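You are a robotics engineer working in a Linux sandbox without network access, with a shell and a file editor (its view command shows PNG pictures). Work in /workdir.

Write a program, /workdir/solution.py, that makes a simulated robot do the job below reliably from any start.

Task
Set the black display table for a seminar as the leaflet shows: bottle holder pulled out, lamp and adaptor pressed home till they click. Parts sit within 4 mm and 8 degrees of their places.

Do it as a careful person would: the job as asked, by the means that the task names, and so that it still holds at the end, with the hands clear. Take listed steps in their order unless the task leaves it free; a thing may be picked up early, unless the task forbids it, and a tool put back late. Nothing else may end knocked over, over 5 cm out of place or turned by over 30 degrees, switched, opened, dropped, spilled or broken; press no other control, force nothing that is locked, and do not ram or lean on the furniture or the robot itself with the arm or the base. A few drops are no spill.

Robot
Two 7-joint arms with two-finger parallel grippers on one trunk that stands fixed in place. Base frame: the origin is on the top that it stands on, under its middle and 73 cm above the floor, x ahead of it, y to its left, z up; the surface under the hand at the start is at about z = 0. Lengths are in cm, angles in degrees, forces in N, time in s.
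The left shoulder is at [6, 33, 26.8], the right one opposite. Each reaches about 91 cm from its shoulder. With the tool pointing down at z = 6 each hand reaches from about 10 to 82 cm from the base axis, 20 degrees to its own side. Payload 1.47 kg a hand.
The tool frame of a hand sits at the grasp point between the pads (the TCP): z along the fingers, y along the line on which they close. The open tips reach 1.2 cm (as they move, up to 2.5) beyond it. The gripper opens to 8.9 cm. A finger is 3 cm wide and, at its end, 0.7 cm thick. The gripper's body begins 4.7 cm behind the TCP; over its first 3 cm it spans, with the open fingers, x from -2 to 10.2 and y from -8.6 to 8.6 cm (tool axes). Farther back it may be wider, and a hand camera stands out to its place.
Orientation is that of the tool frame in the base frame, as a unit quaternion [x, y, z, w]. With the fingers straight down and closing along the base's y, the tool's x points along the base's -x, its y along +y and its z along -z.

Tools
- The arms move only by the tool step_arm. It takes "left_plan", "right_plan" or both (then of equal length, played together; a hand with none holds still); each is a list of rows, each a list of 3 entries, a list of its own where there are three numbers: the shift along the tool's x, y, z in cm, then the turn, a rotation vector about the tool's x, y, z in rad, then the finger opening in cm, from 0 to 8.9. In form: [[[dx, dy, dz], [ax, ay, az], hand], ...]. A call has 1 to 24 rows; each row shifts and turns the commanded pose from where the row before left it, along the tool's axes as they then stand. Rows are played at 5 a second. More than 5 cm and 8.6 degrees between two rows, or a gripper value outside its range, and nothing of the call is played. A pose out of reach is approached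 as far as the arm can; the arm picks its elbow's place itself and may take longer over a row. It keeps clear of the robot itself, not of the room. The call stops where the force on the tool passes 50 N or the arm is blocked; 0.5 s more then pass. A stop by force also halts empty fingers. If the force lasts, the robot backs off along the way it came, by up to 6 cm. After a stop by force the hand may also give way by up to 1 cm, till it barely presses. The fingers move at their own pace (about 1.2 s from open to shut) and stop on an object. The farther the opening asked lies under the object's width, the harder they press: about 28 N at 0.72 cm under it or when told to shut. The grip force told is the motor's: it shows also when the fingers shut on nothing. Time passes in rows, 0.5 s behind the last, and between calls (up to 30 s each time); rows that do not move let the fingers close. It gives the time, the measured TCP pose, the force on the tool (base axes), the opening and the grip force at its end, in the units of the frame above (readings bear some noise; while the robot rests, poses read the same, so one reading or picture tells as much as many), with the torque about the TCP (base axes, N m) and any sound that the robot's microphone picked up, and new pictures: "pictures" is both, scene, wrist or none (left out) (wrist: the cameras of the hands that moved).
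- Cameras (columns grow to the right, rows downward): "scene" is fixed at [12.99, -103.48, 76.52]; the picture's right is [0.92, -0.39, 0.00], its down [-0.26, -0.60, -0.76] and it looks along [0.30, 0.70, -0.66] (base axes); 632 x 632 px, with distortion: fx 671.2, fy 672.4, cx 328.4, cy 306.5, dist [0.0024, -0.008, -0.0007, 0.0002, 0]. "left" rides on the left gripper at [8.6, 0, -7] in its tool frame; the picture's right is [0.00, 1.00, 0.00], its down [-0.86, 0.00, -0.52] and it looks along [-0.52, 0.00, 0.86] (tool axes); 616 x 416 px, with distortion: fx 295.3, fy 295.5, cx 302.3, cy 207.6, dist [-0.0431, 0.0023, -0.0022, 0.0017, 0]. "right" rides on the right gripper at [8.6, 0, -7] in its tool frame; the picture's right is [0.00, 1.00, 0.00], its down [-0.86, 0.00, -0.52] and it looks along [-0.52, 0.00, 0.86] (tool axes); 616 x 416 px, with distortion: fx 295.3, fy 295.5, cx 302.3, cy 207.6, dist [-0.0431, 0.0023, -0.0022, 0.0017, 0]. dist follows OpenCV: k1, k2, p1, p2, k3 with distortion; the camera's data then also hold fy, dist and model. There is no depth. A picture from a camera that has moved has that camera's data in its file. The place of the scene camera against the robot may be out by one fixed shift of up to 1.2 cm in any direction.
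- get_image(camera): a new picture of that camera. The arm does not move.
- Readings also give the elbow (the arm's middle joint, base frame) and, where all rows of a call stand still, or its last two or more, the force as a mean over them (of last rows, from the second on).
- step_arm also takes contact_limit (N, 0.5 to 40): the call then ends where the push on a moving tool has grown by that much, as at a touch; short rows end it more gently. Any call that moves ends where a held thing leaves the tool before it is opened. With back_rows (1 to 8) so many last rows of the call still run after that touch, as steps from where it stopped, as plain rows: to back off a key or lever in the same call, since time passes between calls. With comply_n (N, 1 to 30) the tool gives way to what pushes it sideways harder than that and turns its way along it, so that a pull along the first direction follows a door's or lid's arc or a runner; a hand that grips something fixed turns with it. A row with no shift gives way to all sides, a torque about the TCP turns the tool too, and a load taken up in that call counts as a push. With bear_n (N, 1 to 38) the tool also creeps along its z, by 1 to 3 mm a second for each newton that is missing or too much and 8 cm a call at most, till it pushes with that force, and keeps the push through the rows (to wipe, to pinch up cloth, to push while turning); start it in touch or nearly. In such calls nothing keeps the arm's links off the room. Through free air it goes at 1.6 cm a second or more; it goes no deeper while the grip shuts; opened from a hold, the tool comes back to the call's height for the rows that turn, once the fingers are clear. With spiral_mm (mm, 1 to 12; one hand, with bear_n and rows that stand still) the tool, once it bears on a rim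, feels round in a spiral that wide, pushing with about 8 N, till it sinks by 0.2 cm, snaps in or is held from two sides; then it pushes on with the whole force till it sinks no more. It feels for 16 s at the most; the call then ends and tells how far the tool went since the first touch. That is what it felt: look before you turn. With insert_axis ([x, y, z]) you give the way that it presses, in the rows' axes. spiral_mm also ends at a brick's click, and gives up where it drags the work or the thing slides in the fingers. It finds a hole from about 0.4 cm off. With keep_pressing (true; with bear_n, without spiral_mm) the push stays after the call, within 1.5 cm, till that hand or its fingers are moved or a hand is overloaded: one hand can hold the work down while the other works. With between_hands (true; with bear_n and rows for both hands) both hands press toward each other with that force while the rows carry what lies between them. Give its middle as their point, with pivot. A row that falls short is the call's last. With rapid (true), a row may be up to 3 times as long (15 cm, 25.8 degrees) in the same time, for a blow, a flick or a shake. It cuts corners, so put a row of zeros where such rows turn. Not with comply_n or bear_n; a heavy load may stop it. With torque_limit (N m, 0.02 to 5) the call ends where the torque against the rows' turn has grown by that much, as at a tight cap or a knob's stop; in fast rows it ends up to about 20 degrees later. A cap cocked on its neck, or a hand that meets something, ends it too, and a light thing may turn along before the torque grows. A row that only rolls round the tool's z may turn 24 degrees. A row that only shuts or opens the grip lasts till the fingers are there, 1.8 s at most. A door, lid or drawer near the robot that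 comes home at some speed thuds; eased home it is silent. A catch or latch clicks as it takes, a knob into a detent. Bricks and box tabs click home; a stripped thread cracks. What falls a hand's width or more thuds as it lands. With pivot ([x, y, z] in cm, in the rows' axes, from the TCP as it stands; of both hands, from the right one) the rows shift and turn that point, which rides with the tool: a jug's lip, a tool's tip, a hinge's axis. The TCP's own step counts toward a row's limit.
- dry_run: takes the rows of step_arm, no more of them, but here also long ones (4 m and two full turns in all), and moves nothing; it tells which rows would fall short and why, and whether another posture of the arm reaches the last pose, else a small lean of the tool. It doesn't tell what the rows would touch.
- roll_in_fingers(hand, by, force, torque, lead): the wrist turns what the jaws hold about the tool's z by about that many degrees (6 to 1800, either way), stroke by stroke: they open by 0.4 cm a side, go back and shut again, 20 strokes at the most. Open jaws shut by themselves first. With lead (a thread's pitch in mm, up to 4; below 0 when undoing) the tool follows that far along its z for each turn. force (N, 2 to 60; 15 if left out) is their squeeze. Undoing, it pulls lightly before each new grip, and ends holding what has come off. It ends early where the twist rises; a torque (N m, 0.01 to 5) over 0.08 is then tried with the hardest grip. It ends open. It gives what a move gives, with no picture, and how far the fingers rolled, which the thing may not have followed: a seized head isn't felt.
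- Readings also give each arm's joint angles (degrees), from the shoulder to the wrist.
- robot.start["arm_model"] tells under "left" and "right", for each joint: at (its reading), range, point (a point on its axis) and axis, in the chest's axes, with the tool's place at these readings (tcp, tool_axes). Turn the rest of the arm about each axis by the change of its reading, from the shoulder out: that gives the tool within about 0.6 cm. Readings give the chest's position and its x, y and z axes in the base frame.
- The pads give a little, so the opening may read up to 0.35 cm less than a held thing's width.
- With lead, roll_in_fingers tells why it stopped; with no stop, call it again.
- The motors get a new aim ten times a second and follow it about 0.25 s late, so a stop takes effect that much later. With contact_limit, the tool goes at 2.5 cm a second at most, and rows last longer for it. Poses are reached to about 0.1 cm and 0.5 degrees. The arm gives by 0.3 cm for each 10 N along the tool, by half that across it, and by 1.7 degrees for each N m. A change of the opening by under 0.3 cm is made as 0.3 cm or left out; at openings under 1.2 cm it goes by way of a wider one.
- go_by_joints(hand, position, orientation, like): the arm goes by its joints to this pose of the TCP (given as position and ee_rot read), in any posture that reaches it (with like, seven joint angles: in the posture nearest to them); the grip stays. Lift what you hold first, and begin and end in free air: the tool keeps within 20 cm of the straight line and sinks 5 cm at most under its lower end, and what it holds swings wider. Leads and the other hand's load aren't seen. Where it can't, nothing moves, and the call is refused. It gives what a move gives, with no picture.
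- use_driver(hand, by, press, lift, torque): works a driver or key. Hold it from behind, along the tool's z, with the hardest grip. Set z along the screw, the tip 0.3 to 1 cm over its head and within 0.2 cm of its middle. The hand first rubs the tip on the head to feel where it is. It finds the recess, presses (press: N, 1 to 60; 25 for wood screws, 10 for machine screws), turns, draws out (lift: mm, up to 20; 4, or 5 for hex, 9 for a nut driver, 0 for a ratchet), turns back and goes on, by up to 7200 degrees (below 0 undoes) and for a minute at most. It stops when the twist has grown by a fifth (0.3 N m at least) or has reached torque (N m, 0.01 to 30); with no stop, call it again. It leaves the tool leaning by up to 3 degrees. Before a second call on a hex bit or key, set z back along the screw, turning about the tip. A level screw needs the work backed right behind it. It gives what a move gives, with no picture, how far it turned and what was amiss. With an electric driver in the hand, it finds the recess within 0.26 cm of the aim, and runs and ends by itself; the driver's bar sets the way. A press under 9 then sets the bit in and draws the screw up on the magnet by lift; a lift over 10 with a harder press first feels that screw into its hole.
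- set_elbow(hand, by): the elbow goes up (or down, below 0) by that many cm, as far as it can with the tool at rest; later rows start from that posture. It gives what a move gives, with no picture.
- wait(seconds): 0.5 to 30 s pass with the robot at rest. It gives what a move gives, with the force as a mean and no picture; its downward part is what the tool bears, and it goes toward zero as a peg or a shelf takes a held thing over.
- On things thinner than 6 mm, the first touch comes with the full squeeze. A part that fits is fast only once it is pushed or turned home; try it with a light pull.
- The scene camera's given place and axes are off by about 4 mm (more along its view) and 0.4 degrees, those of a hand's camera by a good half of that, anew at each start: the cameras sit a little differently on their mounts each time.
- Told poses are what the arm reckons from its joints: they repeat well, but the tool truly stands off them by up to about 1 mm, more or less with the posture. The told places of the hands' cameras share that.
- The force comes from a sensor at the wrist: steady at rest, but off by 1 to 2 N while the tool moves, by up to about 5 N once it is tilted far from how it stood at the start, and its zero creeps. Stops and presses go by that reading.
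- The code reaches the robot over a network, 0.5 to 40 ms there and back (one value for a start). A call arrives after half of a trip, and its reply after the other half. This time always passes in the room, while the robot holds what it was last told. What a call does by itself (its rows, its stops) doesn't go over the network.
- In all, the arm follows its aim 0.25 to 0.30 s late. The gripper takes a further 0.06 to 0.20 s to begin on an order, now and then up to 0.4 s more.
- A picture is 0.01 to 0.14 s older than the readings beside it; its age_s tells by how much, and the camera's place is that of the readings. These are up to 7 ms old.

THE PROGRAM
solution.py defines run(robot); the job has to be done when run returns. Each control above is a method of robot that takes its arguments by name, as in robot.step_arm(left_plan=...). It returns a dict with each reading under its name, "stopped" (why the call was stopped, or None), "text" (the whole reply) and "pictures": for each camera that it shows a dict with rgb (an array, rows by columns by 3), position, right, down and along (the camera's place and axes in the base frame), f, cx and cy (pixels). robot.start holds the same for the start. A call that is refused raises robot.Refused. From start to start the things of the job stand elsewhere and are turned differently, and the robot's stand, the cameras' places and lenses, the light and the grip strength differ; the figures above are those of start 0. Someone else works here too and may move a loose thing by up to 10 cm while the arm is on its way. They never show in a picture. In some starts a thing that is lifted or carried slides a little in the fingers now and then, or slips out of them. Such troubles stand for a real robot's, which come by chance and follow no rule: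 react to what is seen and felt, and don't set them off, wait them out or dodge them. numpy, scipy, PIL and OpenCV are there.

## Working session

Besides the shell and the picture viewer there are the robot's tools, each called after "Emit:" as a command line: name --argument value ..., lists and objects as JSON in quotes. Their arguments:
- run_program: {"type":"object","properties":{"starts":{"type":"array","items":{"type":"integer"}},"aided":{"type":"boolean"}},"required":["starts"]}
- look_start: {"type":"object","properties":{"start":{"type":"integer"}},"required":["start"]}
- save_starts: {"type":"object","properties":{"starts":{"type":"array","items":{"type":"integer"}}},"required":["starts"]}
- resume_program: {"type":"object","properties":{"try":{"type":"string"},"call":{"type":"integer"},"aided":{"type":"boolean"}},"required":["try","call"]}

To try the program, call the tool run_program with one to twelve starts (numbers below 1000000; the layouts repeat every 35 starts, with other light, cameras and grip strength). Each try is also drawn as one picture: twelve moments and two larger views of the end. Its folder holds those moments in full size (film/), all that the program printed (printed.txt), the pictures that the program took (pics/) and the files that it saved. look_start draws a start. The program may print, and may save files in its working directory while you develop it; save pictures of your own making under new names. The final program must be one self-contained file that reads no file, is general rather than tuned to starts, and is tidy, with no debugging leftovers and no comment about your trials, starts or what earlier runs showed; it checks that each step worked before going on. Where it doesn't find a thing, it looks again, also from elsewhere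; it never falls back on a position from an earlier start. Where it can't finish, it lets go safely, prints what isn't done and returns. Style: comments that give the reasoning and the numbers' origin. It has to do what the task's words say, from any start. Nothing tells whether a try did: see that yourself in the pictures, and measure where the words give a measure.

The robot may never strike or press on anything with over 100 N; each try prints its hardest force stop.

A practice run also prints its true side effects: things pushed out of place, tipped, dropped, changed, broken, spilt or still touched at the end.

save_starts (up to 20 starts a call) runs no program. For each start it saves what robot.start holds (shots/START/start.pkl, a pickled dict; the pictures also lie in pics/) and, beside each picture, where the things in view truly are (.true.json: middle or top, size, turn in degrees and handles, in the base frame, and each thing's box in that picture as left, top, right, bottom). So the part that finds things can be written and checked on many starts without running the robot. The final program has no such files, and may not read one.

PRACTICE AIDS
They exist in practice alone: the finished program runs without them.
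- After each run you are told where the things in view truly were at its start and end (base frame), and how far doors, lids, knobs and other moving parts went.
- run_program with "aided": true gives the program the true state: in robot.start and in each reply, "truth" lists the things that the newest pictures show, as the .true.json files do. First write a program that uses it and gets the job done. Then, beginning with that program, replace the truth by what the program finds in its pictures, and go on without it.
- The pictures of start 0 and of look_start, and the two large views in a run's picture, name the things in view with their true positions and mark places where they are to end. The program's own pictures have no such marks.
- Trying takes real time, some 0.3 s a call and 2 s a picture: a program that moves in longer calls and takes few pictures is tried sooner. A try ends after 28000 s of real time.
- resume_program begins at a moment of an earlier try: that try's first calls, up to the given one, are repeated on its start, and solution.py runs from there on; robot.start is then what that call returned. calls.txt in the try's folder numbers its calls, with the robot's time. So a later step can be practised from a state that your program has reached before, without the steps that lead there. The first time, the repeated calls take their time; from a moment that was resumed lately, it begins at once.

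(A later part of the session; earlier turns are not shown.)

```bash
cd /workdir && cat src/10_geometry.py src/20_shapes.py src/30_camera.py
```

```text
import collections
import contextlib
import functools
import heapq
import itertools

import cv2
import numpy as np
from scipy.spatial.transform import Rotation

HANDS = ("left", "right")
UP = np.array([0.0, 0.0, 1.0])


class Trouble(Exception):
    """A step did not work; the message says what was seen or felt."""


class Refusal(Trouble):
    """The robot would not make a move."""


# ---------------------------------------------------------------------------
# Poses: 4 x 4 matrices, lengths in cm, angles in degrees unless named otherwise
# ---------------------------------------------------------------------------

def at(x=0.0, y=0.0, z=0.0):
    pose = np.eye(4)
    pose[:3, 3] = x, y, z
    return pose


def turn(axis, degrees):
    i, j = {"x": (1, 2), "y": (2, 0), "z": (0, 1)}[axis]
    c, s = np.cos(np.radians(degrees)), np.sin(np.radians(degrees))
    pose = np.eye(4)
    pose[i, i], pose[i, j], pose[j, i], pose[j, j] = c, -s, s, c
    return pose


def flat(x, y, yaw, z=0.0):
    return at(x, y, z) @ turn("z", yaw)


def raised(pose, by):
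    return at(0, 0, by) @ pose


def twist(six):
    """The pose made of a shift (cm) and a rotation vector (rad)."""
    pose = at(*six[:3])
    pose[:3, :3] = cv2.Rodrigues(np.array(six[3:], float))[0]
    return pose


def rotation_vector(pose):
    return cv2.Rodrigues(np.ascontiguousarray(pose[:3, :3]))[0].ravel()


def inverse(pose):
    back = np.eye(4)
    back[:3, :3] = pose[:3, :3].T
    back[:3, 3] = -pose[:3, :3].T @ pose[:3, 3]
    return back


def carry(pose, points):
    return np.asarray(points, float) @ pose[:3, :3].T + pose[:3, 3]


def place_of(pose):
    return pose[:3, 3]


def yaw_of(pose):
    return np.degrees(np.arctan2(pose[1, 0], pose[0, 0]))


def level_frame(pose):
    """The upright frame at the pose whose x lies under the pose's x."""
    return flat(pose[0, 3], pose[1, 3], yaw_of(pose), pose[2, 3])


def length(vectors):
    return np.linalg.norm(vectors, axis=-1)


def unit(vectors):
    return vectors / np.maximum(length(vectors), 1e-9)[..., None]


def gap(a, b):
    """Distance (cm) and angle (degrees) between two poses."""
    return length(place_of(a) - place_of(b)), np.degrees(length(rotation_vector(inverse(a) @ b)))


def between(a, b, share):
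    """The pose that share of the way from a to b, along a straight line."""
    pose = a @ twist([0, 0, 0, *(share * rotation_vector(inverse(a) @ b))])
    pose[:3, 3] = place_of(a) + share * (place_of(b) - place_of(a))
    return pose


# Fingers straight down, closing along y, the hand's camera on the robot's side.
DOWN = turn("y", 180)
# ---------------------------------------------------------------------------
# Shapes: what a thing looks like (pieces, marks) and what room it takes (boxes)
# ---------------------------------------------------------------------------

def box_corners(low, high):
    return np.array(list(itertools.product(*zip(low, high))), float)


def ring(radius, z, x=0.0, y=0.0, count=24):
    angle = np.linspace(0, 2 * np.pi, count, endpoint=False)
    return np.column_stack([x + radius * np.cos(angle), y + radius * np.sin(angle), np.full(count, z)])


def oblong(x, y, z, deep, wide):
    """The corners of a level rectangle about (x, y), anticlockwise."""
    return np.array([(x + i * deep / 2, y + j * wide / 2, z) for i, j in ((-1, -1), (1, -1), (1, 1), (-1, 1))])


def along(corners, spacing, closed=True):
    """Evenly spaced points on a polyline, with its direction there."""
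    if closed:
        corners = np.vstack([corners, corners[:1]])
    legs = np.diff(corners, axis=0)
    ends = np.cumsum(length(legs))
    count = max(2, int(round(ends[-1] / spacing)))
    way = (np.arange(count) + 0.5) * ends[-1] / count
    leg = np.searchsorted(ends, way)
    directions = unit(legs[leg])
    return corners[leg + 1] - (ends[leg] - way)[:, None] * directions, directions


class Piece:
    """A convex piece of a thing: the hull of its corners."""

    def __init__(self, corners, paint=None):
        self.corners, self.paint = np.array(corners, float), paint

    @classmethod
    def box(cls, low, high, paint=None, radii=0.05):
        """A box whose edges are rounded, by one radius or by one for each axis."""
        ball = np.vstack([ring(np.cos(angle), np.sin(angle), count=16) for angle in np.radians(range(-90, 91, 30))])
        return cls(np.vstack([corner + ball * radii for corner in
                              box_corners(np.add(low, radii), np.subtract(high, radii))]), paint)

    @classmethod
    def rod(cls, levels, paint=None, x=0.0):
        """A round, upright piece, given by pairs of radius and height."""
        return cls(np.vstack([ring(radius, z, x) for radius, z in levels]), paint)


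class Mark:
    """A line on a face, anticlockwise about the face's normal; without a normal, a band
    round a rod. paint is the colour on its left, or 'light' or 'dark' if that side is
    just the lighter or darker one."""

    def __init__(self, corners, paint=None, normal=UP, closed=True):
        self.corners, self.paint = np.array(corners, float), paint
        self.normal, self.closed = normal, closed


class Lines:
    """Points on the lines that a camera sees of a shape, in the shape's frame."""

    def __init__(self, points, directions, outward, paints):
        self.points, self.directions, self.outward, self.paints = points, directions, outward, paints

    def only(self, keep):
        return Lines(self.points[keep], self.directions[keep], self.outward[keep], self.paints[keep])

    def __len__(self):
        return len(self.points)


class Shape:
    """faces are level Marks of one colour each, by which the thing is sought from above."""

    def __init__(self, pieces=(), marks=(), faces=(), spacing=0.3):
        self.pieces, self.marks, self.faces, self.spacing = list(pieces), list(marks), faces, spacing
        self.middle = np.vstack([part.corners for part in self.pieces + self.marks]).mean(axis=0)

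    def lines(self, eye):
        """The pieces' outlines and the marks that face the eye."""
        ahead = unit(self.middle - eye)
        across = unit(np.cross(ahead, np.eye(3)[np.argmin(np.abs(ahead))]))
        screen = np.array([across, np.cross(ahead, across)]).T

        def on_screen(points):
            return (points - eye) @ screen / np.maximum((points - eye) @ ahead, 0.5)[:, None]

        found, hulls = [], []
        for piece in self.pieces:
            order = cv2.convexHull(on_screen(piece.corners).astype(np.float32), returnPoints=False).ravel()
            points, directions = along(piece.corners[order], self.spacing)
            outward = unit(np.cross(directions, points - eye))
            outward *= np.sign(((points - piece.corners.mean(axis=0)) * outward).sum(axis=1))[:, None]
            found.append([points, directions, outward, piece.paint])
            hulls.append(on_screen(piece.corners[order]))
        # Where two pieces overlap in the picture, neither shows an outline.
        for i, part in enumerate(found):
            spots = on_screen(part[0] + 0.1 * part[2])
            free = np.ones(len(spots), bool)
            for hull in hulls[:i] + hulls[i + 1:]:
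                side, reach = np.roll(hull, -1, axis=0) - hull, spots[:, None] - hull
                free &= (side[:, 0] * reach[..., 1] - side[:, 1] * reach[..., 0] < 0).any(axis=1)
            part[:3] = [column[free] for column in part[:3]]
        for mark in self.marks:
            points, directions = along(mark.corners, self.spacing, mark.closed)
            normals = unit(points * [1, 1, 0]) if mark.normal is None else np.tile(mark.normal, (len(points), 1))
            facing = (unit(eye - points) * normals).sum(axis=1) > 0.25
            found.append([points[facing], directions[facing], np.cross(directions, normals)[facing], mark.paint])
        return Lines(*(np.vstack([part[i] for part in found]) for i in range(3)),
                     np.concatenate([np.full(len(part[0]), part[3] or "", "U8") for part in found]))

    def faces_lying(self, turned, paints):
        """The faces that it shows to the sky when it is turned so; paints has its pieces' colours."""
        faces = []
        for paint in dict.fromkeys(paints):
            corners = carry(turned, np.vstack([piece.corners for piece, own in zip(self.pieces, paints) if own == paint]))
            rim = cv2.convexHull(corners[:, :2].astype(np.float32))[:, 0]
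            faces.append(Mark(np.column_stack([rim, np.full(len(rim), 0.7 * corners[:, 2].max())]), paint))
        return faces


class Box:
    """A box from low to high in the frame pose, its upright edges rounded by corner."""

    def __init__(self, low, high, corner=0.0, pose=np.eye(4)):
        self.low, self.high = np.array(low, float), np.array(high, float)
        self.corner, self.pose = corner, pose

    def placed(self, pose):
        return Box(self.low, self.high, self.corner, pose @ self.pose)

    @property
    def corners(self):
        return carry(self.pose, box_corners(self.low, self.high))

    def hides(self, eye, points, margin=0.0):
        """Which of the points lie behind this box, seen from the eye."""
        back = inverse(self.pose)
        start = carry(back, eye)
        ray = carry(back, points) - start
        ray[np.abs(ray) < 1e-9] = 1e-9
        one, other = (self.low - margin - start) / ray, (self.high + margin - start) / ray
        enter, leave = np.minimum(one, other).max(axis=1), np.maximum(one, other).min(axis=1)
        return (enter < leave) & (leave > 0) & (enter < 1 - (0.05 + 2 * margin) / length(ray))

    def spheres(self):
        """The box filled with spheres, for a thing that the hand carries."""
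        size = self.high - self.low
        radius = max(min(size.min() / 2, 0.8), min(self.corner, size.min() / 2))
        steps = [np.linspace(low + radius, high - radius, int(np.ceil((high - low - 2 * radius) / 1.5 - 1e-6)) + 1)
                 for low, high in zip(self.low, self.high)]
        centres = carry(self.pose, list(itertools.product(*steps)))
        return np.column_stack([centres, np.full(len(centres), radius)])


class Obstacles:
    """Boxes, stacked so that many spheres can be tested against them at once."""

    def __init__(self, boxes):
        backs = np.array([at(*-(box.low + box.high) / 2) @ inverse(box.pose) for box in boxes])
        self.turns, self.shifts = backs[:, :3, :3].reshape(-1, 3).T, backs[:, :3, 3]
        self.corners = np.array([box.corner for box in boxes])
        self.halves = np.array([(box.high - box.low) / 2 - [box.corner, box.corner, 0] for box in boxes])

    def clearances(self, spheres):
        """Each sphere's distance from each box; below 0 inside."""
        spheres = spheres.reshape(-1, 4)
        local = (spheres[:, :3] @ self.turns).reshape(len(spheres), -1, 3) + self.shifts
        over = np.abs(local) - self.halves
        level = (np.hypot(np.maximum(over[..., 0], 0), np.maximum(over[..., 1], 0))
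                 + np.minimum(over[..., :2].max(axis=-1), 0) - self.corners)
        distance = (np.hypot(np.maximum(level, 0), np.maximum(over[..., 2], 0))
                    + np.minimum(np.maximum(level, over[..., 2]), 0))
        return distance - spheres[:, 3:]
# ---------------------------------------------------------------------------
# Pictures
# ---------------------------------------------------------------------------

def step_up(value, low, high):
    return np.clip((value - low) / (high - low), 0, 1)


def paint_map(rgb, paint):
    """How well each pixel matches a colour, 0 to 1; rgb is balanced so that the white
    socket plate reads 200. Log ratios hold in light and shade alike. Each limit lies
    between the part's own ratio and the worktop's: green - red -0.11, green - blue 0.19."""
    red, green, blue = np.moveaxis(np.log(rgb + 6.0), -1, 0)
    if paint == "green":
        return step_up(green - red, -0.09, -0.02) * step_up(green - blue, 0.28, 0.5)
    if paint == "blue":
        return step_up(green - red, 0.05, 0.22) * step_up(blue - green, 0.12, 0.27)
    if paint == "purple":
        return step_up(red - green, 0.05, 0.18) * step_up(blue - green, 0.15, 0.5)
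    if paint == "teal":
        return step_up(green - red, 0.3, 0.5) * step_up(blue - green, 0.25, 0.12)
    if paint == "red":
        return step_up(red - green, 0.14, 0.24) * step_up(np.abs(green - blue), 0.16, 0.07)
    if paint == "timber":
        return step_up(red - green, 0.14, 0.18) * step_up(green - blue, 0.18, 0.26)
    if paint == "water":
        return step_up(blue - red, 0.05, 0.2)
    if paint == "warm":
        return step_up(red - blue, 0.1, 0.25)
    if paint == "white":
        return step_up(np.hypot(red - green, green - blue), 0.17, 0.07) * step_up(green, 4.3, 4.8)
    return step_up(green, 4.7, 4.25)  # black


def pick(image, pixels):
    """The image's values at sub-pixel places of any shape."""
    spots = pixels.reshape(-1, 2).astype(np.float32)
    # OpenCV takes maps of fewer than 32767 columns only.
    padded = np.resize(spots, (-(-len(spots) // 1024), 1024, 2))
    values = cv2.remap(image, padded, None, cv2.INTER_LINEAR, borderMode=cv2.BORDER_REPLICATE)
    return values.reshape(-1, *image.shape[2:])[:len(spots)].reshape(*pixels.shape[:-1], *image.shape[2:])


class Camera:
    """What is learned about one camera: the error of its mount and its colour cast."""

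    def __init__(self):
        self.error = np.eye(4)
        self.gain = None


def finger_boxes(opening):
    """The fingers and their links as they hide things from the hand's camera."""
    half, tip = opening / 2, tip_reach(opening)
    boxes = []
    for side in (np.eye(4), turn("z", 180)):
        boxes += [Box((-1.7, half, tip - 1.4), (1.7, half + 0.85, tip + 0.12), pose=side),
                  Box((-1.75, half, tip - 4.0), (1.75, half + 1.45, tip - 1.1), pose=side),
                  Box((-1.9, half, -9), (1.9, half + 5, tip - 3.2), pose=side)]
    return boxes + [Box((-3.5, -5.4, -15), (3.0, 5.4, -4.2))]


class Shot:
    """One picture of a hand's camera. The fingers and the robot's body hide part of it."""

    def __init__(self, picture, camera, tool, opening, body):
        self.camera, self.tool = camera, tool
        self.raw = picture["rgb"]
        self.focal = np.array([picture["f"], picture.get("fy", picture["f"])])
        self.centre = np.array([picture["cx"], picture["cy"]])
        self.dist = np.array(picture.get("dist", np.zeros(5)), float)
        self.told = at(*picture["position"])
        self.told[:3, :3] = Rotation.from_matrix(
            np.column_stack([picture["right"], picture["down"], picture["along"]])).as_matrix()
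        self.own = [box.placed(tool) for box in finger_boxes(opening)]
        self.smooth = cv2.GaussianBlur(self.raw.astype(np.float32), (0, 0), 0.6)
        self.maps = {}
        if camera.gain is None:
            # Till the socket plate has been seen, the palest things stand in for it.
            pixels = self.smooth.reshape(-1, 3)
            palest = pixels.min(axis=1)
            camera.gain = 200 / np.median(pixels[palest >= np.percentile(palest, 88)], axis=0)
        # The picture's corners lie 52 degrees off its middle.
        centres = body[:, :3] - self.eye
        self.body = body[centres @ self.pose[:3, 2] + body[:, 3] > 0.6 * length(centres)]

    @property
    def pose(self):
        return self.told @ self.camera.error

    @property
    def eye(self):
        return place_of(self.pose)

    def painted(self, paint):
        key = (paint, *self.camera.gain)
        if key not in self.maps:
            self.maps[key] = paint_map(self.smooth * self.camera.gain, paint).astype(np.float32)
        return self.maps[key]

    def project(self, points):
        local = carry(inverse(self.pose), points)
        # Far outside the picture the lens model folds back, so such rays are clipped.
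        x, y = np.moveaxis(np.clip(local[..., :2] / np.maximum(local[..., 2:], 0.1), -1.8, 1.8), -1, 0)
        k1, k2, p1, p2, k3 = self.dist
        r2 = x * x + y * y
        radial = 1 + r2 * (k1 + r2 * (k2 + r2 * k3))
        return self.centre + self.focal * np.stack([x * radial + 2 * p1 * x * y + p2 * (r2 + 2 * x * x),
                                                    y * radial + 2 * p2 * x * y + p1 * (r2 + 2 * y * y)], axis=-1)

    def sees(self, points, boxes=(), border=4):
        """Which points are in the picture and not behind the fingers or the boxes."""
        points = np.atleast_2d(points)
        pixels = self.project(points)
        seen = ((pixels > border) & (pixels < np.array(self.raw.shape[1::-1]) - 1 - border)).all(axis=1)
        seen &= (points - self.eye) @ self.pose[:3, 2] > 2
        for box, margin in [(box, 0.0) for box in self.own] + [(box, 0.15) for box in boxes]:
            seen[seen] = ~box.hides(self.eye, points[seen], margin)
        rays, centres = points[seen] - self.eye, self.body[:, :3] - self.eye
        ahead = unit(rays) @ centres.T
        seen[seen] = ~((ahead > 0) & (ahead < length(rays)[:, None])
                       & ((centres ** 2).sum(axis=1) - ahead ** 2 < self.body[:, 3] ** 2)).any(axis=1)
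        return seen

    def lines(self, shape, pose, boxes):
        """The lines of the shape that this picture should show."""
        lines = shape.lines(carry(inverse(pose), self.eye))
        if not len(lines):
            return lines
        return lines.only(self.sees(carry(pose, lines.points + 0.02 * lines.outward), boxes))

    def draw(self, lines, pose):
        """The lines' pixels, and unit vectors across them that point outward."""
        pixels = self.project(carry(pose, lines.points))
        onward = unit(self.project(carry(pose, lines.points + 0.02 * lines.directions)) - pixels)
        across = onward[:, ::-1] * [1, -1]
        outward = self.project(carry(pose, lines.points + 0.02 * lines.outward)) - pixels
        return pixels, across * np.where((across * outward).sum(axis=1) < 0, -1, 1)[:, None]

    def edge_strength(self, pixels, across, paints, reach):
        """Offsets across each line (pixels), and how much each looks like its edge."""
        offsets = np.arange(-reach - 2, reach + 2.1, 0.5)
        spots = pixels[:, None] + offsets[:, None] * across[:, None]
        sideways = 1.2 * across[:, None, ::-1] * [1, -1]
        colour = sum(pick(self.smooth, spots + k * sideways) for k in (-1, 0, 1)) / 3
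        change = colour[:, 5:-3] - colour[:, 3:-5]
        # Contrast counts against the brightness there; 25 levels keep grain in the dark down.
        strength = length(change) / (length(colour[:, 1:-7] + colour[:, 7:-1]) / 2 + 25)
        for paint in set(paints) - {""}:
            rows = paints == paint
            if paint in ("light", "dark"):
                strength[rows] *= (change[rows].sum(axis=-1) < 0) == (paint == "light")
            else:
                match = pick(self.painted(paint), spots[rows])
                strength[rows] *= 0.25 + 0.75 * np.clip(match[:, :-8] - match[:, 8:], 0, 1)
        return offsets[4:-4], strength

    def edges(self, pixels, across, paints, reach):
        """The best edge within reach across each line: its offset, and a weight 0 to 1."""
        offsets, strength = self.edge_strength(pixels, across, paints, reach + 0.5)
        before, middle, after = strength[:, :-2], strength[:, 1:-1], strength[:, 2:]
        offsets = offsets[1:-1]
        merit = np.sqrt(middle) * (middle >= before) * (middle > after) * np.exp(-0.5 * (offsets / reach) ** 2)
        best = (np.arange(len(pixels)), merit.argmax(axis=1))
        bend = np.minimum(before[best] - 2 * middle[best] + after[best], -1e-9)
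        offset = offsets[best[1]] + 0.25 * np.clip((before[best] - after[best]) / bend, -1, 1)
        return offset, (merit[best] > 0) * step_up(middle[best], 0.015, 0.07)

    def slopes(self, points, across):
        """Pixels across each line for a cm along each base axis."""
        pixels = self.project(points)
        return np.column_stack([((self.project(points + 0.01 * axis) - pixels) * across).sum(axis=1) * 100
                                for axis in np.eye(3)])
```

```bash
cd /workdir && cat src/35_fitting.py src/40_parts.py
```

```text
# ---------------------------------------------------------------------------
# Finding shapes in pictures, and fitting them to the edges there
# ---------------------------------------------------------------------------

# support is the share of the shape's visible lines that lie on edges of the right
# colour, and count how many points of them are visible.
Fit = collections.namedtuple("Fit", "pose support count")
Trace = collections.namedtuple("Trace", "shot points pixels across paints slopes")


def spread(x=0.0, y=0.0, z=0.0, roll=0.0, pitch=0.0, yaw=0.0):
    """How far a pose may be off (one standard deviation), in cm and rad."""
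    return np.maximum([x, y, z, *np.radians([roll, pitch, yaw])], 1e-5)


def traces(shape, pose, shots, boxes):
    """The shape's lines in each of the pictures that shows some."""
    for shot in shots:
        lines = shot.lines(shape, pose, boxes)
        if len(lines) > 3:
            points, (pixels, across) = carry(pose, lines.points), shot.draw(lines, pose)
            yield Trace(shot, points, pixels, across, lines.paints, shot.slopes(points, across))


def lever(trace, frame):
    """Pixels across each line for each cm and rad by which it moves in that frame."""
    local, slopes = carry(inverse(frame), trace.points), trace.slopes @ frame[:3, :3]
    return np.hstack([slopes, np.cross(local, slopes)])


def nearest_edges(trace, reach):
    """The offsets and weights of the edges within reach cm, or 2 pixels, of the lines."""
    pixels = np.ceil(max(2.0, reach * np.median(length(trace.slopes))))
    return trace.shot.edges(trace.pixels, trace.across, trace.paints, pixels)


def robust_step(levers, offsets, weights, moved, spreads):
    """The least squares step onto the edges, with outliers given less and less say."""
    step = np.zeros(len(moved))
    for scale in (3.0, 1.5, 1.0, 0.7, 0.7):
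        weighted = levers.T * (weights / (1 + ((offsets - levers @ step) / scale) ** 2))
        step = np.linalg.solve(weighted @ levers + np.diag(spreads ** -2), weighted @ offsets - moved / spreads ** 2)
    return step


def best_leap(seen, frame, spreads):
    """Of many motions within the spreads, the one that puts most lines on edges.
    This keeps a fit from settling on the nearest edge when that is the wrong one."""
    motions = np.random.default_rng(0).standard_normal((1500, 6)) * np.linspace(0, 1.3, 1500)[:, None] ** 0.3
    merit, count = np.zeros(len(motions)), 0
    for trace in seen:
        shifts = (motions * spreads) @ lever(trace, frame).T
        reach = np.ceil(min(40.0, np.percentile(np.abs(shifts), 99) + 2))
        strength = step_up(trace.shot.edge_strength(trace.pixels, trace.across, trace.paints, reach)[1], 0.015, 0.15)
        blur = 1.5 + reach / 10
        strength = np.pad(cv2.GaussianBlur(strength.astype(np.float32), (31, 1), blur), ((0, 0), (1, 1)))
        columns = np.clip(np.round(2 * (shifts + reach)).astype(int) + 1, 0, strength.shape[1] - 1)
        merit += strength[np.arange(len(strength)), columns].sum(axis=1)
        count += len(strength)
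    return motions[np.argmax(merit / max(count, 1) - 0.002 * (motions ** 2).sum(axis=1))] * spreads


def fit(shape, pose, shots, boxes, spreads, frame=None, leaps=1):
    """Fit the shape to the pictures' edges, starting from pose. The spreads are in frame,
    else along the base's axes at the shape's middle. The boxes hide what is behind them."""
    frame = at(*carry(pose, shape.middle)) if frame is None else frame
    moved, start = np.zeros(6), inverse(frame) @ pose
    for stage, reach in enumerate([None] * leaps + [0.3, 0.15, 0.1]):
        here = frame @ twist(moved)
        seen = list(traces(shape, here @ start, shots, boxes))
        if not seen:
            return Fit(pose, 0.0, 0)
        pivot = at(*place_of(here) - place_of(frame)) @ frame
        if reach is None:
            moved += best_leap(seen, pivot, spreads / 2 ** stage)
        else:
            offsets, weights = np.hstack([nearest_edges(trace, reach) for trace in seen])
            levers = np.vstack([lever(trace, pivot) for trace in seen])
            step = robust_step(levers, offsets, weights, moved, spreads)
            moved += step
    # An edge counts if it lies within a pixel and a half, or within a millimetre.
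    near = np.abs(offsets - levers @ step) < np.maximum(1.5, 0.1 * length(levers[:, :3]))
    painted = np.concatenate([paint_inside(trace) for trace in seen])
    return Fit(frame @ twist(moved) @ start, float((weights * near * painted).mean()), len(weights))


def paint_inside(trace):
    """How well the colour just inside each line matches; 1 where it has no colour."""
    match = np.ones(len(trace.points))
    for paint in set(trace.paints) - {"", "light", "dark"}:
        rows = trace.paints == paint
        match[rows] = pick(trace.shot.painted(paint), (trace.pixels - 2.5 * trace.across)[rows])
    return 0.3 + 0.7 * match


def calibrate(shape, pose, shots, boxes):
    """Fit the cameras' mounts and the place of a shape that stands level, together.
    Seen from all sides, an error of the one cannot pass for an error of the other."""
    cameras = list(dict.fromkeys(shot.camera for shot in shots))
    spreads = np.concatenate([spread(1, 1, yaw=2)] + [spread(0.3, 0.3, 0.3, 0.4, 0.4, 0.4)] * len(cameras))
    moved, start = np.zeros(len(spreads)), pose
    for reach in (0.6, 0.4, 0.25, 0.15, 0.1):
        levers, edges = [], []
        for trace in traces(shape, pose, shots, boxes):
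            levers.append(np.hstack([lever(trace, pose)] + [
                -lever(trace, trace.shot.pose) * (camera is trace.shot.camera) for camera in cameras]))
            edges.append(nearest_edges(trace, reach))
        moved += robust_step(np.vstack(levers), *np.hstack(edges), moved, spreads)
        pose = start @ twist(moved[:6])
        for camera, error in zip(cameras, moved[6:].reshape(-1, 6)):
            camera.error = twist(error)
    return pose


def agreement(paint, points, shots, boxes):
    """How well the pictures that show each point agree that it has this colour."""
    votes, views = np.zeros(len(points)), np.zeros(len(points))
    for shot in shots:
        seen = shot.sees(points, boxes)
        if seen.any():
            votes[seen] += pick(shot.painted(paint), shot.project(points[seen]))
            views += seen
    # A place that few pictures show says little either way.
    return (votes + 0.1) / (views + 0.5)


def stencil(corners, cell):
    """Weights that give the mean inside a level outline less the mean just around it."""
    half = int(length(corners[:, :2]).max() / cell) + 5
    inside = np.zeros((2 * half + 1, 2 * half + 1), np.uint8)
    cv2.fillConvexPoly(inside, np.round((corners[:, 1::-1] / cell + half) * 16).astype(np.int32), 1, shift=4)
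    around = cv2.dilate(inside, np.ones((9, 9), np.uint8)) - inside
    return inside / inside.sum() - around / around.sum()


def sightings(faces, yaws, area, level, shots, boxes):
    """The likeliest level poses, at that height and within the Box area, for a thing with
    these faces; each with its merit, 0 to 1. The pictures are laid over each other at the height of each face:
    there alone they agree on that face's colour, and its outline is sought in that."""
    cell = max(0.25, min(np.ptp(face.corners[:, :2], axis=0).min() for face in faces) / 20)
    grid = np.stack(np.meshgrid(*(np.arange(area.low[i], area.high[i], cell) for i in (0, 1)), level,
                                indexing="ij"), axis=-1)[:, :, 0]
    merits = 0
    for face in faces:
        points = carry(area.pose, grid.reshape(-1, 3)) + face.corners[0, 2] * UP
        agreed = agreement(face.paint, points, shots, boxes).reshape(grid.shape[:2])
        merits += np.array([cv2.filter2D(agreed, -1, stencil(carry(turn("z", yaw), face.corners), cell))
                            for yaw in yaws]) / len(faces)
    merit, turned, found = merits.max(axis=0), merits.argmax(axis=0), []
    while len(found) < 4 and merit.max() > 0.25:
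        best = np.unravel_index(merit.argmax(), merit.shape)
        found.append((area.pose @ flat(*grid[best][:2], yaws[turned[best]], level), merit[best]))
        merit[length(grid - grid[best]) < 2.5] = 0
    return found
# ---------------------------------------------------------------------------
# The things of the job. Sizes were measured with the hand cameras and by touch.
# ---------------------------------------------------------------------------

# The table's frame: origin on the worktop under the middle of its front edge,
# x away from the robot, y to the left.
TOP = 6.7                      # height of the table's top
POCKET = (9.92, 6.85)          # for the pen block; its rim stands 0.2 proud
SOCKET = (10.42, -10.11)       # for the adaptor; its plate stands 0.3 proud
LAMP_FOOT = (9.92, -22.29)     # for the post; its rim stands 0.2 proud
SLOT_X, LONG_SLOT_Y, SHORT_SLOT_Y = 2.74, -1.49, -18.43
SLOT_WIDTH, SLOT_DEPTH = 1.46, 1.3
HOLDER_Y, HOLDER_TRAVEL = 18.35, 8.6
HOLDER_HOLE = 4.4              # the middle of its hole, behind its front
BLOCK_HOLES = (-1.6, 1.6)
HUB = 5.6                      # the lamp head's socket lies this far along its x
STAND, REST = 1.2, 0.85        # heights of what stands in a wooden stand, or in the adaptor's rest
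POST_ON_BOARD = (3.0, 4.5)     # from the board's middle; the two markers stand about (-0.2, -4.7)
WEDGE = 33                     # degrees by which a device leans in its slot
ALL_ROUND = range(0, 360, 30)
ROLLS = (0, 12, -12)
SPARE = 1.2       # the fingers open this much wider than what they take or leave
VIEW_RISE = 9.0   # from this far above a grip, the camera has the part in its middle

WORKTOP = Box((-60, -200, -20), (200, 200, 0))
# Other jobs stand to both sides, with leaflets of their own at the back, before the wall.
SURROUNDINGS = [Box((-15, 46, 0), (45, 110, 7)), Box((13, 53, 0), (45, 110, 35)),
                Box((-15, -110, 0), (45, -47, 7)), Box((10, -110, 0), (45, -49, 35)),
                Box((42, -200, 0), (60, 200, 200))]


def centred(size, corner=0.0):
    return Box(-np.array(size) / 2, np.array(size) / 2, corner)


# A way to take a part: the width held, and the tool's pose in the part's frame.
# A rough grip serves to move the part, but not to fit it.
Grip = collections.namedtuple("Grip", "cost width tool rough")


def cost_of(option):
    return option.cost


def grips_from_above(point, yaws, width, bite, cost=0.0, rough=False, shifts=(0,), rolls=(0,)):
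    """Grips whose tips reach bite under the point. To keep off things beside the part,
    the tool may shift or pitch between the pads, or roll a little against them;
    it then stays higher, so that the tips' corners go no deeper."""
    grips = []
    for yaw, shift, roll, pitch in itertools.product(yaws, shifts, rolls, (0, 15, -15, 30, -30, 45, -45)):
        higher = 1.5 * abs(np.sin(np.radians(pitch))) + (width + SPARE) / 2 * abs(np.sin(np.radians(roll)))
        tool = (at(*point) @ at(0, 0, higher - bite) @ turn("z", yaw) @ at(shift, 0, 0) @ DOWN
                @ turn("x", roll) @ turn("y", pitch) @ at(0, 0, -tip_reach(width)))
        grips.append(Grip(cost + abs(pitch) / 10 + abs(roll) / 4 + 1.5 * abs(shift), width, tool, rough or roll != 0))
    return grips


# A way for a part to rest: how it is then turned, the height of its middle,
# the faces that it shows to the sky, and the grips that take it so.
Stance = collections.namedtuple("Stance", "turned level faces grips")
ON_SIDE, ON_OTHER_SIDE, ON_EDGE, UPSIDE_DOWN = turn("x", 90), turn("x", -90), turn("y", 90), turn("x", 180)


class Part:
    """A thing, with its pose once it has been found. The frame of a loose part lies
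    in its middle, z up as it stands; floors are the heights on which it can stand so.
    Where its outline is the same both ways round, tell gives evidence for the one.
    The hand that takes an edgewise part cannot see where it stands along its x."""

    def __init__(self, name, shape, boxes, grips=(), alike=(0,), floors=(0, TOP), tell=None, edgewise=False):
        self.name, self.shape, self.boxes, self.floors = name, shape, boxes, floors
        self.tell, self.edgewise = tell, edgewise
        self.stances = [Stance(np.eye(4), -boxes[0].low[2], shape and shape.faces, sorted(grips, key=cost_of))]
        self.alike = [turn("z", yaw) for yaw in alike]   # turns that leave it the same
        self.pose = None
        self.stand = None   # its pose in its wooden stand, once it has been taken from there
        self.shots = []     # the pictures that it was found in, till its ends are told apart

    def may_lie(self, turns, paints, points):
        """Add stances in which it may land after a fall. It is then taken at one of the
        points, with the tips 0.25 cm over the surface, or as deep as the fingers go."""
        for turned in turns:
            corners = self.boxes[0].placed(turned).corners
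            size, grips = np.ptp(corners, axis=0), []
            for point, (width, yaws) in itertools.product(carry(turned, points), [(size[1], (0, 180)), (size[0], (90, 270))]):
                # A finger under its foot would be in the way at its seat; a flat part has no foot.
                across = abs((turn("z", yaws[0])[:3, 1] @ turned[:3, :3])[2]) < 0.5 or width <= size.min()
                if across and width < WIDE - SPARE:
                    grips += grips_from_above((*point[:2], corners[:, 2].max()), yaws, width, min(size[2] - 0.25, 4.2),
                                              cost=1, rough=self.edgewise)
            self.stances.append(Stance(turned, -corners[:, 2].min(), self.shape.faces_lying(turned, paints), sorted(
                (grip._replace(tool=inverse(turned) @ grip.tool) for grip in grips), key=cost_of)))
        return self

    @property
    def stance(self):
        return max(self.stances, key=lambda stance: max(
            (self.pose @ alike)[2, :3] @ stance.turned[2, :3] for alike in self.alike))

    def spheres(self):
        return np.vstack([box.spheres() for box in self.boxes])

    def offset(self, pose):
        """Distance and angle between the part and pose, turns that leave it the same aside."""
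        if len(self.alike) == len(ALL_ROUND):
            return gap(self.pose, pose)[0], np.degrees(np.arccos(min(1.0, self.pose[:3, 2] @ pose[:3, 2])))
        return min((gap(self.pose @ alike, pose) for alike in self.alike), key=lambda both: both[1])

    def stands_at(self, floor):
        return self.pose is not None and self.pose[2, 2] > 0.9 and abs(self.pose[2, 3] + self.boxes[0].low[2] - floor) < 0.3

    def placed(self):
        return [] if self.pose is None else [box.placed(self.pose) for box in self.boxes]


def gap_at_hub(pose, shot, boxes):
    """The lamp head's side shows a gap between its socket and its diffuser, 3.5 cm from
    the middle. Gives how much more that place stands out than its like at the other end."""
    eye = carry(inverse(pose), shot.eye)
    points = carry(pose, [[[(end * (x + dx), 1.25 * np.sign(eye[1]), z) for dx in (-0.3, 0, 0.3) for z in (-0.7, -0.4)]
                           for x in (1.8, 3.5, 5.2)] for end in (1, -1)])
    if abs(eye[1]) < 0.25 * eye[2] or not shot.sees(points.reshape(-1, 3), boxes).all():
        return 0.0
    colours = pick(shot.smooth, shot.project(points)).mean(axis=2)
    contrast = length(np.diff(colours, axis=1)).sum(axis=1) / (length(colours).mean(axis=1) + 25)
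    return contrast[0] - contrast[1]


def warm_back(pose, shot, boxes):
    """A device's back is gold or red, its screen is not. Above 0 if the back faces +y."""
    side = unit(shot.eye - place_of(pose)) @ pose[:3, 1]
    points = carry(pose, [(x, 0.4 * np.sign(side), z) for x in (-2, -1, 0, 1, 2) for z in (1, 3, 5)])
    points = points[shot.sees(points, boxes)]
    if abs(side) < 0.15 or len(points) < 4:
        return 0.0
    return np.sign(side) * (np.median(pick(shot.painted("warm"), shot.project(points))) - 0.5)


def make_parts():
    def marker(name):
        return Part(name, Shape([Piece.rod([(0.68, 2.1), (0.66, 5.74), (0.54, 5.86)], "purple"),
                                 Piece.rod([(0.7, -5.85), (0.7, 2.1)], "white")],
                                [Mark(ring(0.7, 2.1), "purple", normal=None)], [Mark(ring(0.65, 5.6), "purple")]),
                    [centred((1.4, 1.4, 11.8), 0.7)],
                    grips_from_above((0, 0, 5.9), ALL_ROUND, 1.4, 3.2), ALL_ROUND, floors=[STAND]
                    ).may_lie([ON_SIDE], ["purple", "white"], [(0, 0, 3)])

    parts = [
        Part("table",
             Shape(marks=[Mark(oblong(*POCKET, TOP + 0.2, 4.15, 6.95), "light"),
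                          Mark(oblong(*SOCKET, TOP + 0.15, 8.39, 8.39), "white"),
                          Mark(oblong(*LAMP_FOOT, TOP + 0.2, 2.11, 2.11), "light"),
                          Mark(oblong(SLOT_X, LONG_SLOT_Y, TOP, SLOT_WIDTH, 23.41), "dark"),
                          Mark(oblong(SLOT_X, SHORT_SLOT_Y, TOP, SLOT_WIDTH, 8.43), "dark")],
                   faces=[Mark(oblong(7.5, 0, TOP, 15, 54.6), "black"), Mark(oblong(*SOCKET, TOP, 8.4, 8.4), "white")],
                   spacing=0.4),
             [Box((0, -27.3, 4.9), (40.2, 27.3, TOP), corner=3)]),
        # The leaflet's frame lies under the middle of its lower edge; it leans back by 27 degrees.
        Part("leaflet",
             Shape(marks=[Mark([(5.4, 21, TOP + 10.7), (0, 21, TOP + 0.1), (0, -21, TOP + 0.1), (5.4, -21, TOP + 10.7)],
                               "white", normal=(-0.89, 0, 0.45), closed=False)], spacing=0.8),
             [Box((0, -21, 0), (1, 21, 29.7), pose=at(0, 0, TOP) @ turn("y", 27)),
              Box((7, -21, TOP), (19.3, 21, TOP + 14))]),
        # The holder's frame is the table's, moved to the holder's middle line and out with it.
        Part("bottle holder",
             Shape([Piece.box((-1.7, -1.02, 5.3), (-0.15, 1.02, 7.25), "green", 0.2)],
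                   [Mark(ring(3.05, 6.2, HOLDER_HOLE, count=48))]),
             [Box((0, -4.1, 0.8), (11.6, 4.1, 6.2)), Box((-1.75, -1, 5.3), (0, 1, 7.25))],
             grips_from_above((-2.05, 0, 7.1), (0, 180), 2.0, 1.9)),
        Part("marker board", None, [centred((12, 14, 3.6))]),
        Part("device block", None, [centred((17, 9, 3))]),
        Part("adaptor rest", Shape([Piece.box((-3.2, -2.2, -1.25), (3.2, 2.2, 1.25))],
                                   faces=[Mark(oblong(0, 0, 1.25, 6.4, 4.4), "timber")]),
             [centred((6.4, 4.4, 2.5))], alike=(0, 180), floors=[0]),
        Part("pen block",
             Shape([Piece.box((-3, -1.6, -2.2), (3, 1.6, 2.15), "green", 0.1)],
                   [Mark(ring(0.73, 2.15, hole), "dark") for hole in BLOCK_HOLES],
                   [Mark(oblong(0, 0, 2.2, 6, 3.2), "green")]),
             [centred((6, 3.2, 4.4))],
             grips_from_above((0, 0, 2.2), (0, 180), 3.2, 1.8, shifts=(0, 1.5, -1.5), rolls=ROLLS)
             + grips_from_above((0, 0, 2.2), (90, 270), 6.0, 1.8, cost=0.7, shifts=(0, 1, -1)), (0, 180)
             ).may_lie([ON_SIDE, ON_EDGE, UPSIDE_DOWN], ["green"], [(0, 0, 0.9), (0, 0, 1.6)]),
        marker("first marker"), marker("second marker"),
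        Part("adaptor",
             Shape([Piece.box((-2.15, -1.47, -1.25), (2.15, 1.47, 2.97), "blue", 0.5)]
                   + [Piece.rod([(0.2, -2.95), (0.2, -1.25)], "light", x) for x in (-0.95, 0.95)],
                   [Mark(oblong(0, 0, 2.98, 0.82, 0.28), "dark")], [Mark(oblong(0, 0, 2.7, 4.4, 3), "blue")]),
             [centred((4.4, 3, 5.9))],
             grips_from_above((0, 0, 2.95), (0, 180), 3.0, 2.8, shifts=(0, 1, -1))
             + grips_from_above((0, 0, 2.95), (0, 180), 3.0, 1.8, cost=1.5, shifts=(0, 1, -1), rolls=ROLLS)
             + grips_from_above((0, 0, 2.95), (90, 270), 4.4, 2.8, cost=0.7, shifts=(0, 0.7, -0.7)),
             (0, 180), floors=(0, REST, TOP)
             ).may_lie([ON_SIDE, ON_EDGE, UPSIDE_DOWN], ["blue"], [(0, 0, 0.5), (0, 0, 1.3)]),
        Part("lamp post",
             Shape([Piece.box((-0.6, -0.6, -8.5), (0.6, 0.6, 8.5), None, 0.05)],
                   [Mark(oblong(0, 0, 8.5, 1.2, 1.2))], [Mark(oblong(0, 0, 8.5, 1.2, 1.2), "white")]),
             [centred((1.2, 1.2, 17))],
             grips_from_above((0, 0, 8.5), (0, 90, 180, 270), 1.2, 3.5), (0, 90, 180, 270), floors=[STAND]
             ).may_lie([ON_SIDE], ["white"], [(0, 0, 3)]),
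        Part("lamp head",
             Shape([Piece.box((-6.9, -1.3, 0.2), (6.9, 1.3, 1), "white", 0.15),
                    Piece.box((4.3, -1.3, -1), (6.9, 1.3, 0.2), "white"), Piece.box((-6.5, -1.1, -1), (2.7, 1.1, 0.2))],
                   faces=[Mark(oblong(0, 0, 1, 13.8, 2.6), "white")]),
             [centred((13.8, 2.6, 2))],
             grips_from_above((5.3, 0, 1), (0, 180), 2.6, 1.6, rolls=ROLLS)
             + [grip for x in (3, 0.5, -2.5, -5) for grip in
                grips_from_above((x, 0, 1), (0, 180), 2.6, 1.6, cost=abs(x) / 3, rough=True, rolls=ROLLS)],
             tell=gap_at_hub
             ).may_lie([ON_SIDE, ON_OTHER_SIDE, ON_EDGE, UPSIDE_DOWN], ["white"] * 3, [(1.5, 0, 0), (-4.5, 0, 0)]),
        Part("bottle",
             Shape([Piece.rod([(1.51, 6.85), (1.51, 8.3), (1.43, 8.38)], "teal"),
                    Piece.rod([(2.35, -8.3), (2.9, -7.75), (2.9, 1.7), (2.5, 3.6), (1.8, 5.4), (1.25, 6.85)])],
                   [Mark(ring(1.51, 6.85), "teal", normal=None)], [Mark(ring(1.55, 8.1), "teal")]),
             [Box((-2.9, -2.9, -8.3), (2.9, 2.9, 3.7), 2.9), Box((-2.3, -2.3, 1.7), (2.3, 2.3, 6.3), 2.3),
              Box((-1.55, -1.55, 5.2), (1.55, 1.55, 8.3), 1.55)],
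             grips_from_above((0, 0, 8.3), ALL_ROUND, 3.1, 1.8), ALL_ROUND
             ).may_lie([ON_SIDE], ["teal", "water"], [(0, 0, -0.5), (0, 0, 1)]),
        # The devices' screens face along their -y.
        Part("tablet",
             Shape([Piece.box((-10.5, -0.44, -6.9), (10.5, 0.38, 7.05), None, (0.8, 0.2, 0.8))],
                   faces=[Mark(oblong(0, 0, 6.8, 21, 0.8), "white")], spacing=0.5),
             [centred((21.3, 1, 13.8))], grips_from_above((0, 0, 6.9), (0, 180), 0.8, 3.2),
             floors=[STAND], tell=warm_back, edgewise=True),
        Part("phone",
             Shape([Piece.box((-3.35, -0.36, -7), (3.35, 0.4, 7.03), None, (0.85, 0.2, 0.85))],
                   faces=[Mark(oblong(0, 0, 5.5, 6.8, 0.8), "red")]),
             [centred((6.8, 0.8, 14))], grips_from_above((0, 0, 7), (0, 180), 0.8, 3.2),
             floors=[STAND], tell=warm_back, edgewise=True
             ).may_lie([ON_SIDE], ["red"], [(0, 0, 1.5)]).may_lie([ON_OTHER_SIDE], ["black"], [(0, 0, 1.5)])]
    return {part.name: part for part in parts}


class Seat:
    """Where a part goes: its pose when home, in the frame of the thing that takes it.
    It enters by depth. A device in a slot then comes to lean back."""

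    def __init__(self, part, base, home, depth, clicks=False, leans=False):
        self.part, self.base, self.home = part, base, home
        self.depth, self.clicks, self.leans = depth, clicks, leans
        self.clicked = False

    def leaned(self, degrees):
        """Turned about the slot's middle, with the lower corner kept on the slot's floor."""
        pivot = at(0, 0, self.part.boxes[0].low[2] + self.depth / 2)
        return (self.base.pose @ self.home @ at(0, 0, 0.5 * np.sin(np.radians(degrees)))
                @ pivot @ turn("x", -degrees) @ inverse(pivot))

    @classmethod
    def stop(cls, part, table, pose):
        """A place for the part to wait: its wooden stand, or just a surface."""
        return cls(part, table, inverse(table.pose) @ pose, 2.4 if pose is part.stand else 0.0)

    @property
    def pose(self):
        """Where the hand brings the part. At 6 degrees a device is sure to tip the
        right way, and the hand keeps off the lamp."""
        return self.leaned(6 if self.leans else 0)

    @property
    def rest(self):
        """Where the part ends. A device wedges in its slot."""
        return self.leaned(WEDGE if self.leans else 0)

    def is_near(self, pose):
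        return self.base.pose is not None and gap(pose, self.rest)[0] < 2.5

    @property
    def filled(self):
        """A device can sit anywhere along its slot, so the task's 4 mm are checked with
        0.5 mm to spare. Any other part is held to its place by its hole, or far from it."""
        if self.part.pose is None or self.base.pose is None or (self.clicks and not self.clicked):
            return False
        distance, angle = self.part.offset(self.rest)
        return distance < (0.35 if self.leans else 0.7) and angle < 8

    def parting(self, tool, width):
        """The tool poses and openings by which the hand leaves the part. A device is
        let down on the nearer finger, which backs off to 0.5 cm behind its top edge."""
        if not self.leans:
            return [(tool, width + SPARE), (raised(tool, VIEW_RISE), width + SPARE)]
        upright = self.leaned(0) @ inverse(self.pose) @ tool
        back = self.base.pose[:3, 0] * (7.0 / 2 - 8.0)
        end = at(*back) @ raised(upright, -0.9)
        return [(tool, width + 0.6), (end, 7.0), (raised(end, VIEW_RISE), 7.0)]


def make_seats(parts):
    """The seats, in the leaflet's order."""
    table, block, post = parts["table"], parts["pen block"], parts["lamp post"]
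    seats = [Seat(block, table, flat(*POCKET, 90, 6.9), 2.2)]
    seats += [Seat(parts[name], block, at(hole, 0, 4.45), 3.65)
              for name, hole in zip(("first marker", "second marker"), BLOCK_HOLES)]
    seats += [Seat(parts["adaptor"], table, flat(*SOCKET, 90, 8.3), 1.65, clicks=True),
              Seat(post, table, flat(*LAMP_FOOT, 0, 12.7), 2.7, clicks=True),
              Seat(parts["lamp head"], post, flat(0, 0, -90, 8.3) @ at(-HUB, 0, 0), 1.2, clicks=True),
              Seat(parts["bottle"], parts["bottle holder"], at(HOLDER_HOLE, 0, 9.5), 5.0),
              Seat(parts["tablet"], table, flat(SLOT_X, LONG_SLOT_Y, 90, TOP - SLOT_DEPTH + 6.9),
                   SLOT_DEPTH, leans=True),
              Seat(parts["phone"], table, flat(SLOT_X, SHORT_SLOT_Y, 90, TOP - SLOT_DEPTH + 7),
                   SLOT_DEPTH, leans=True)]
    return {seat.part.name: seat for seat in seats}
```

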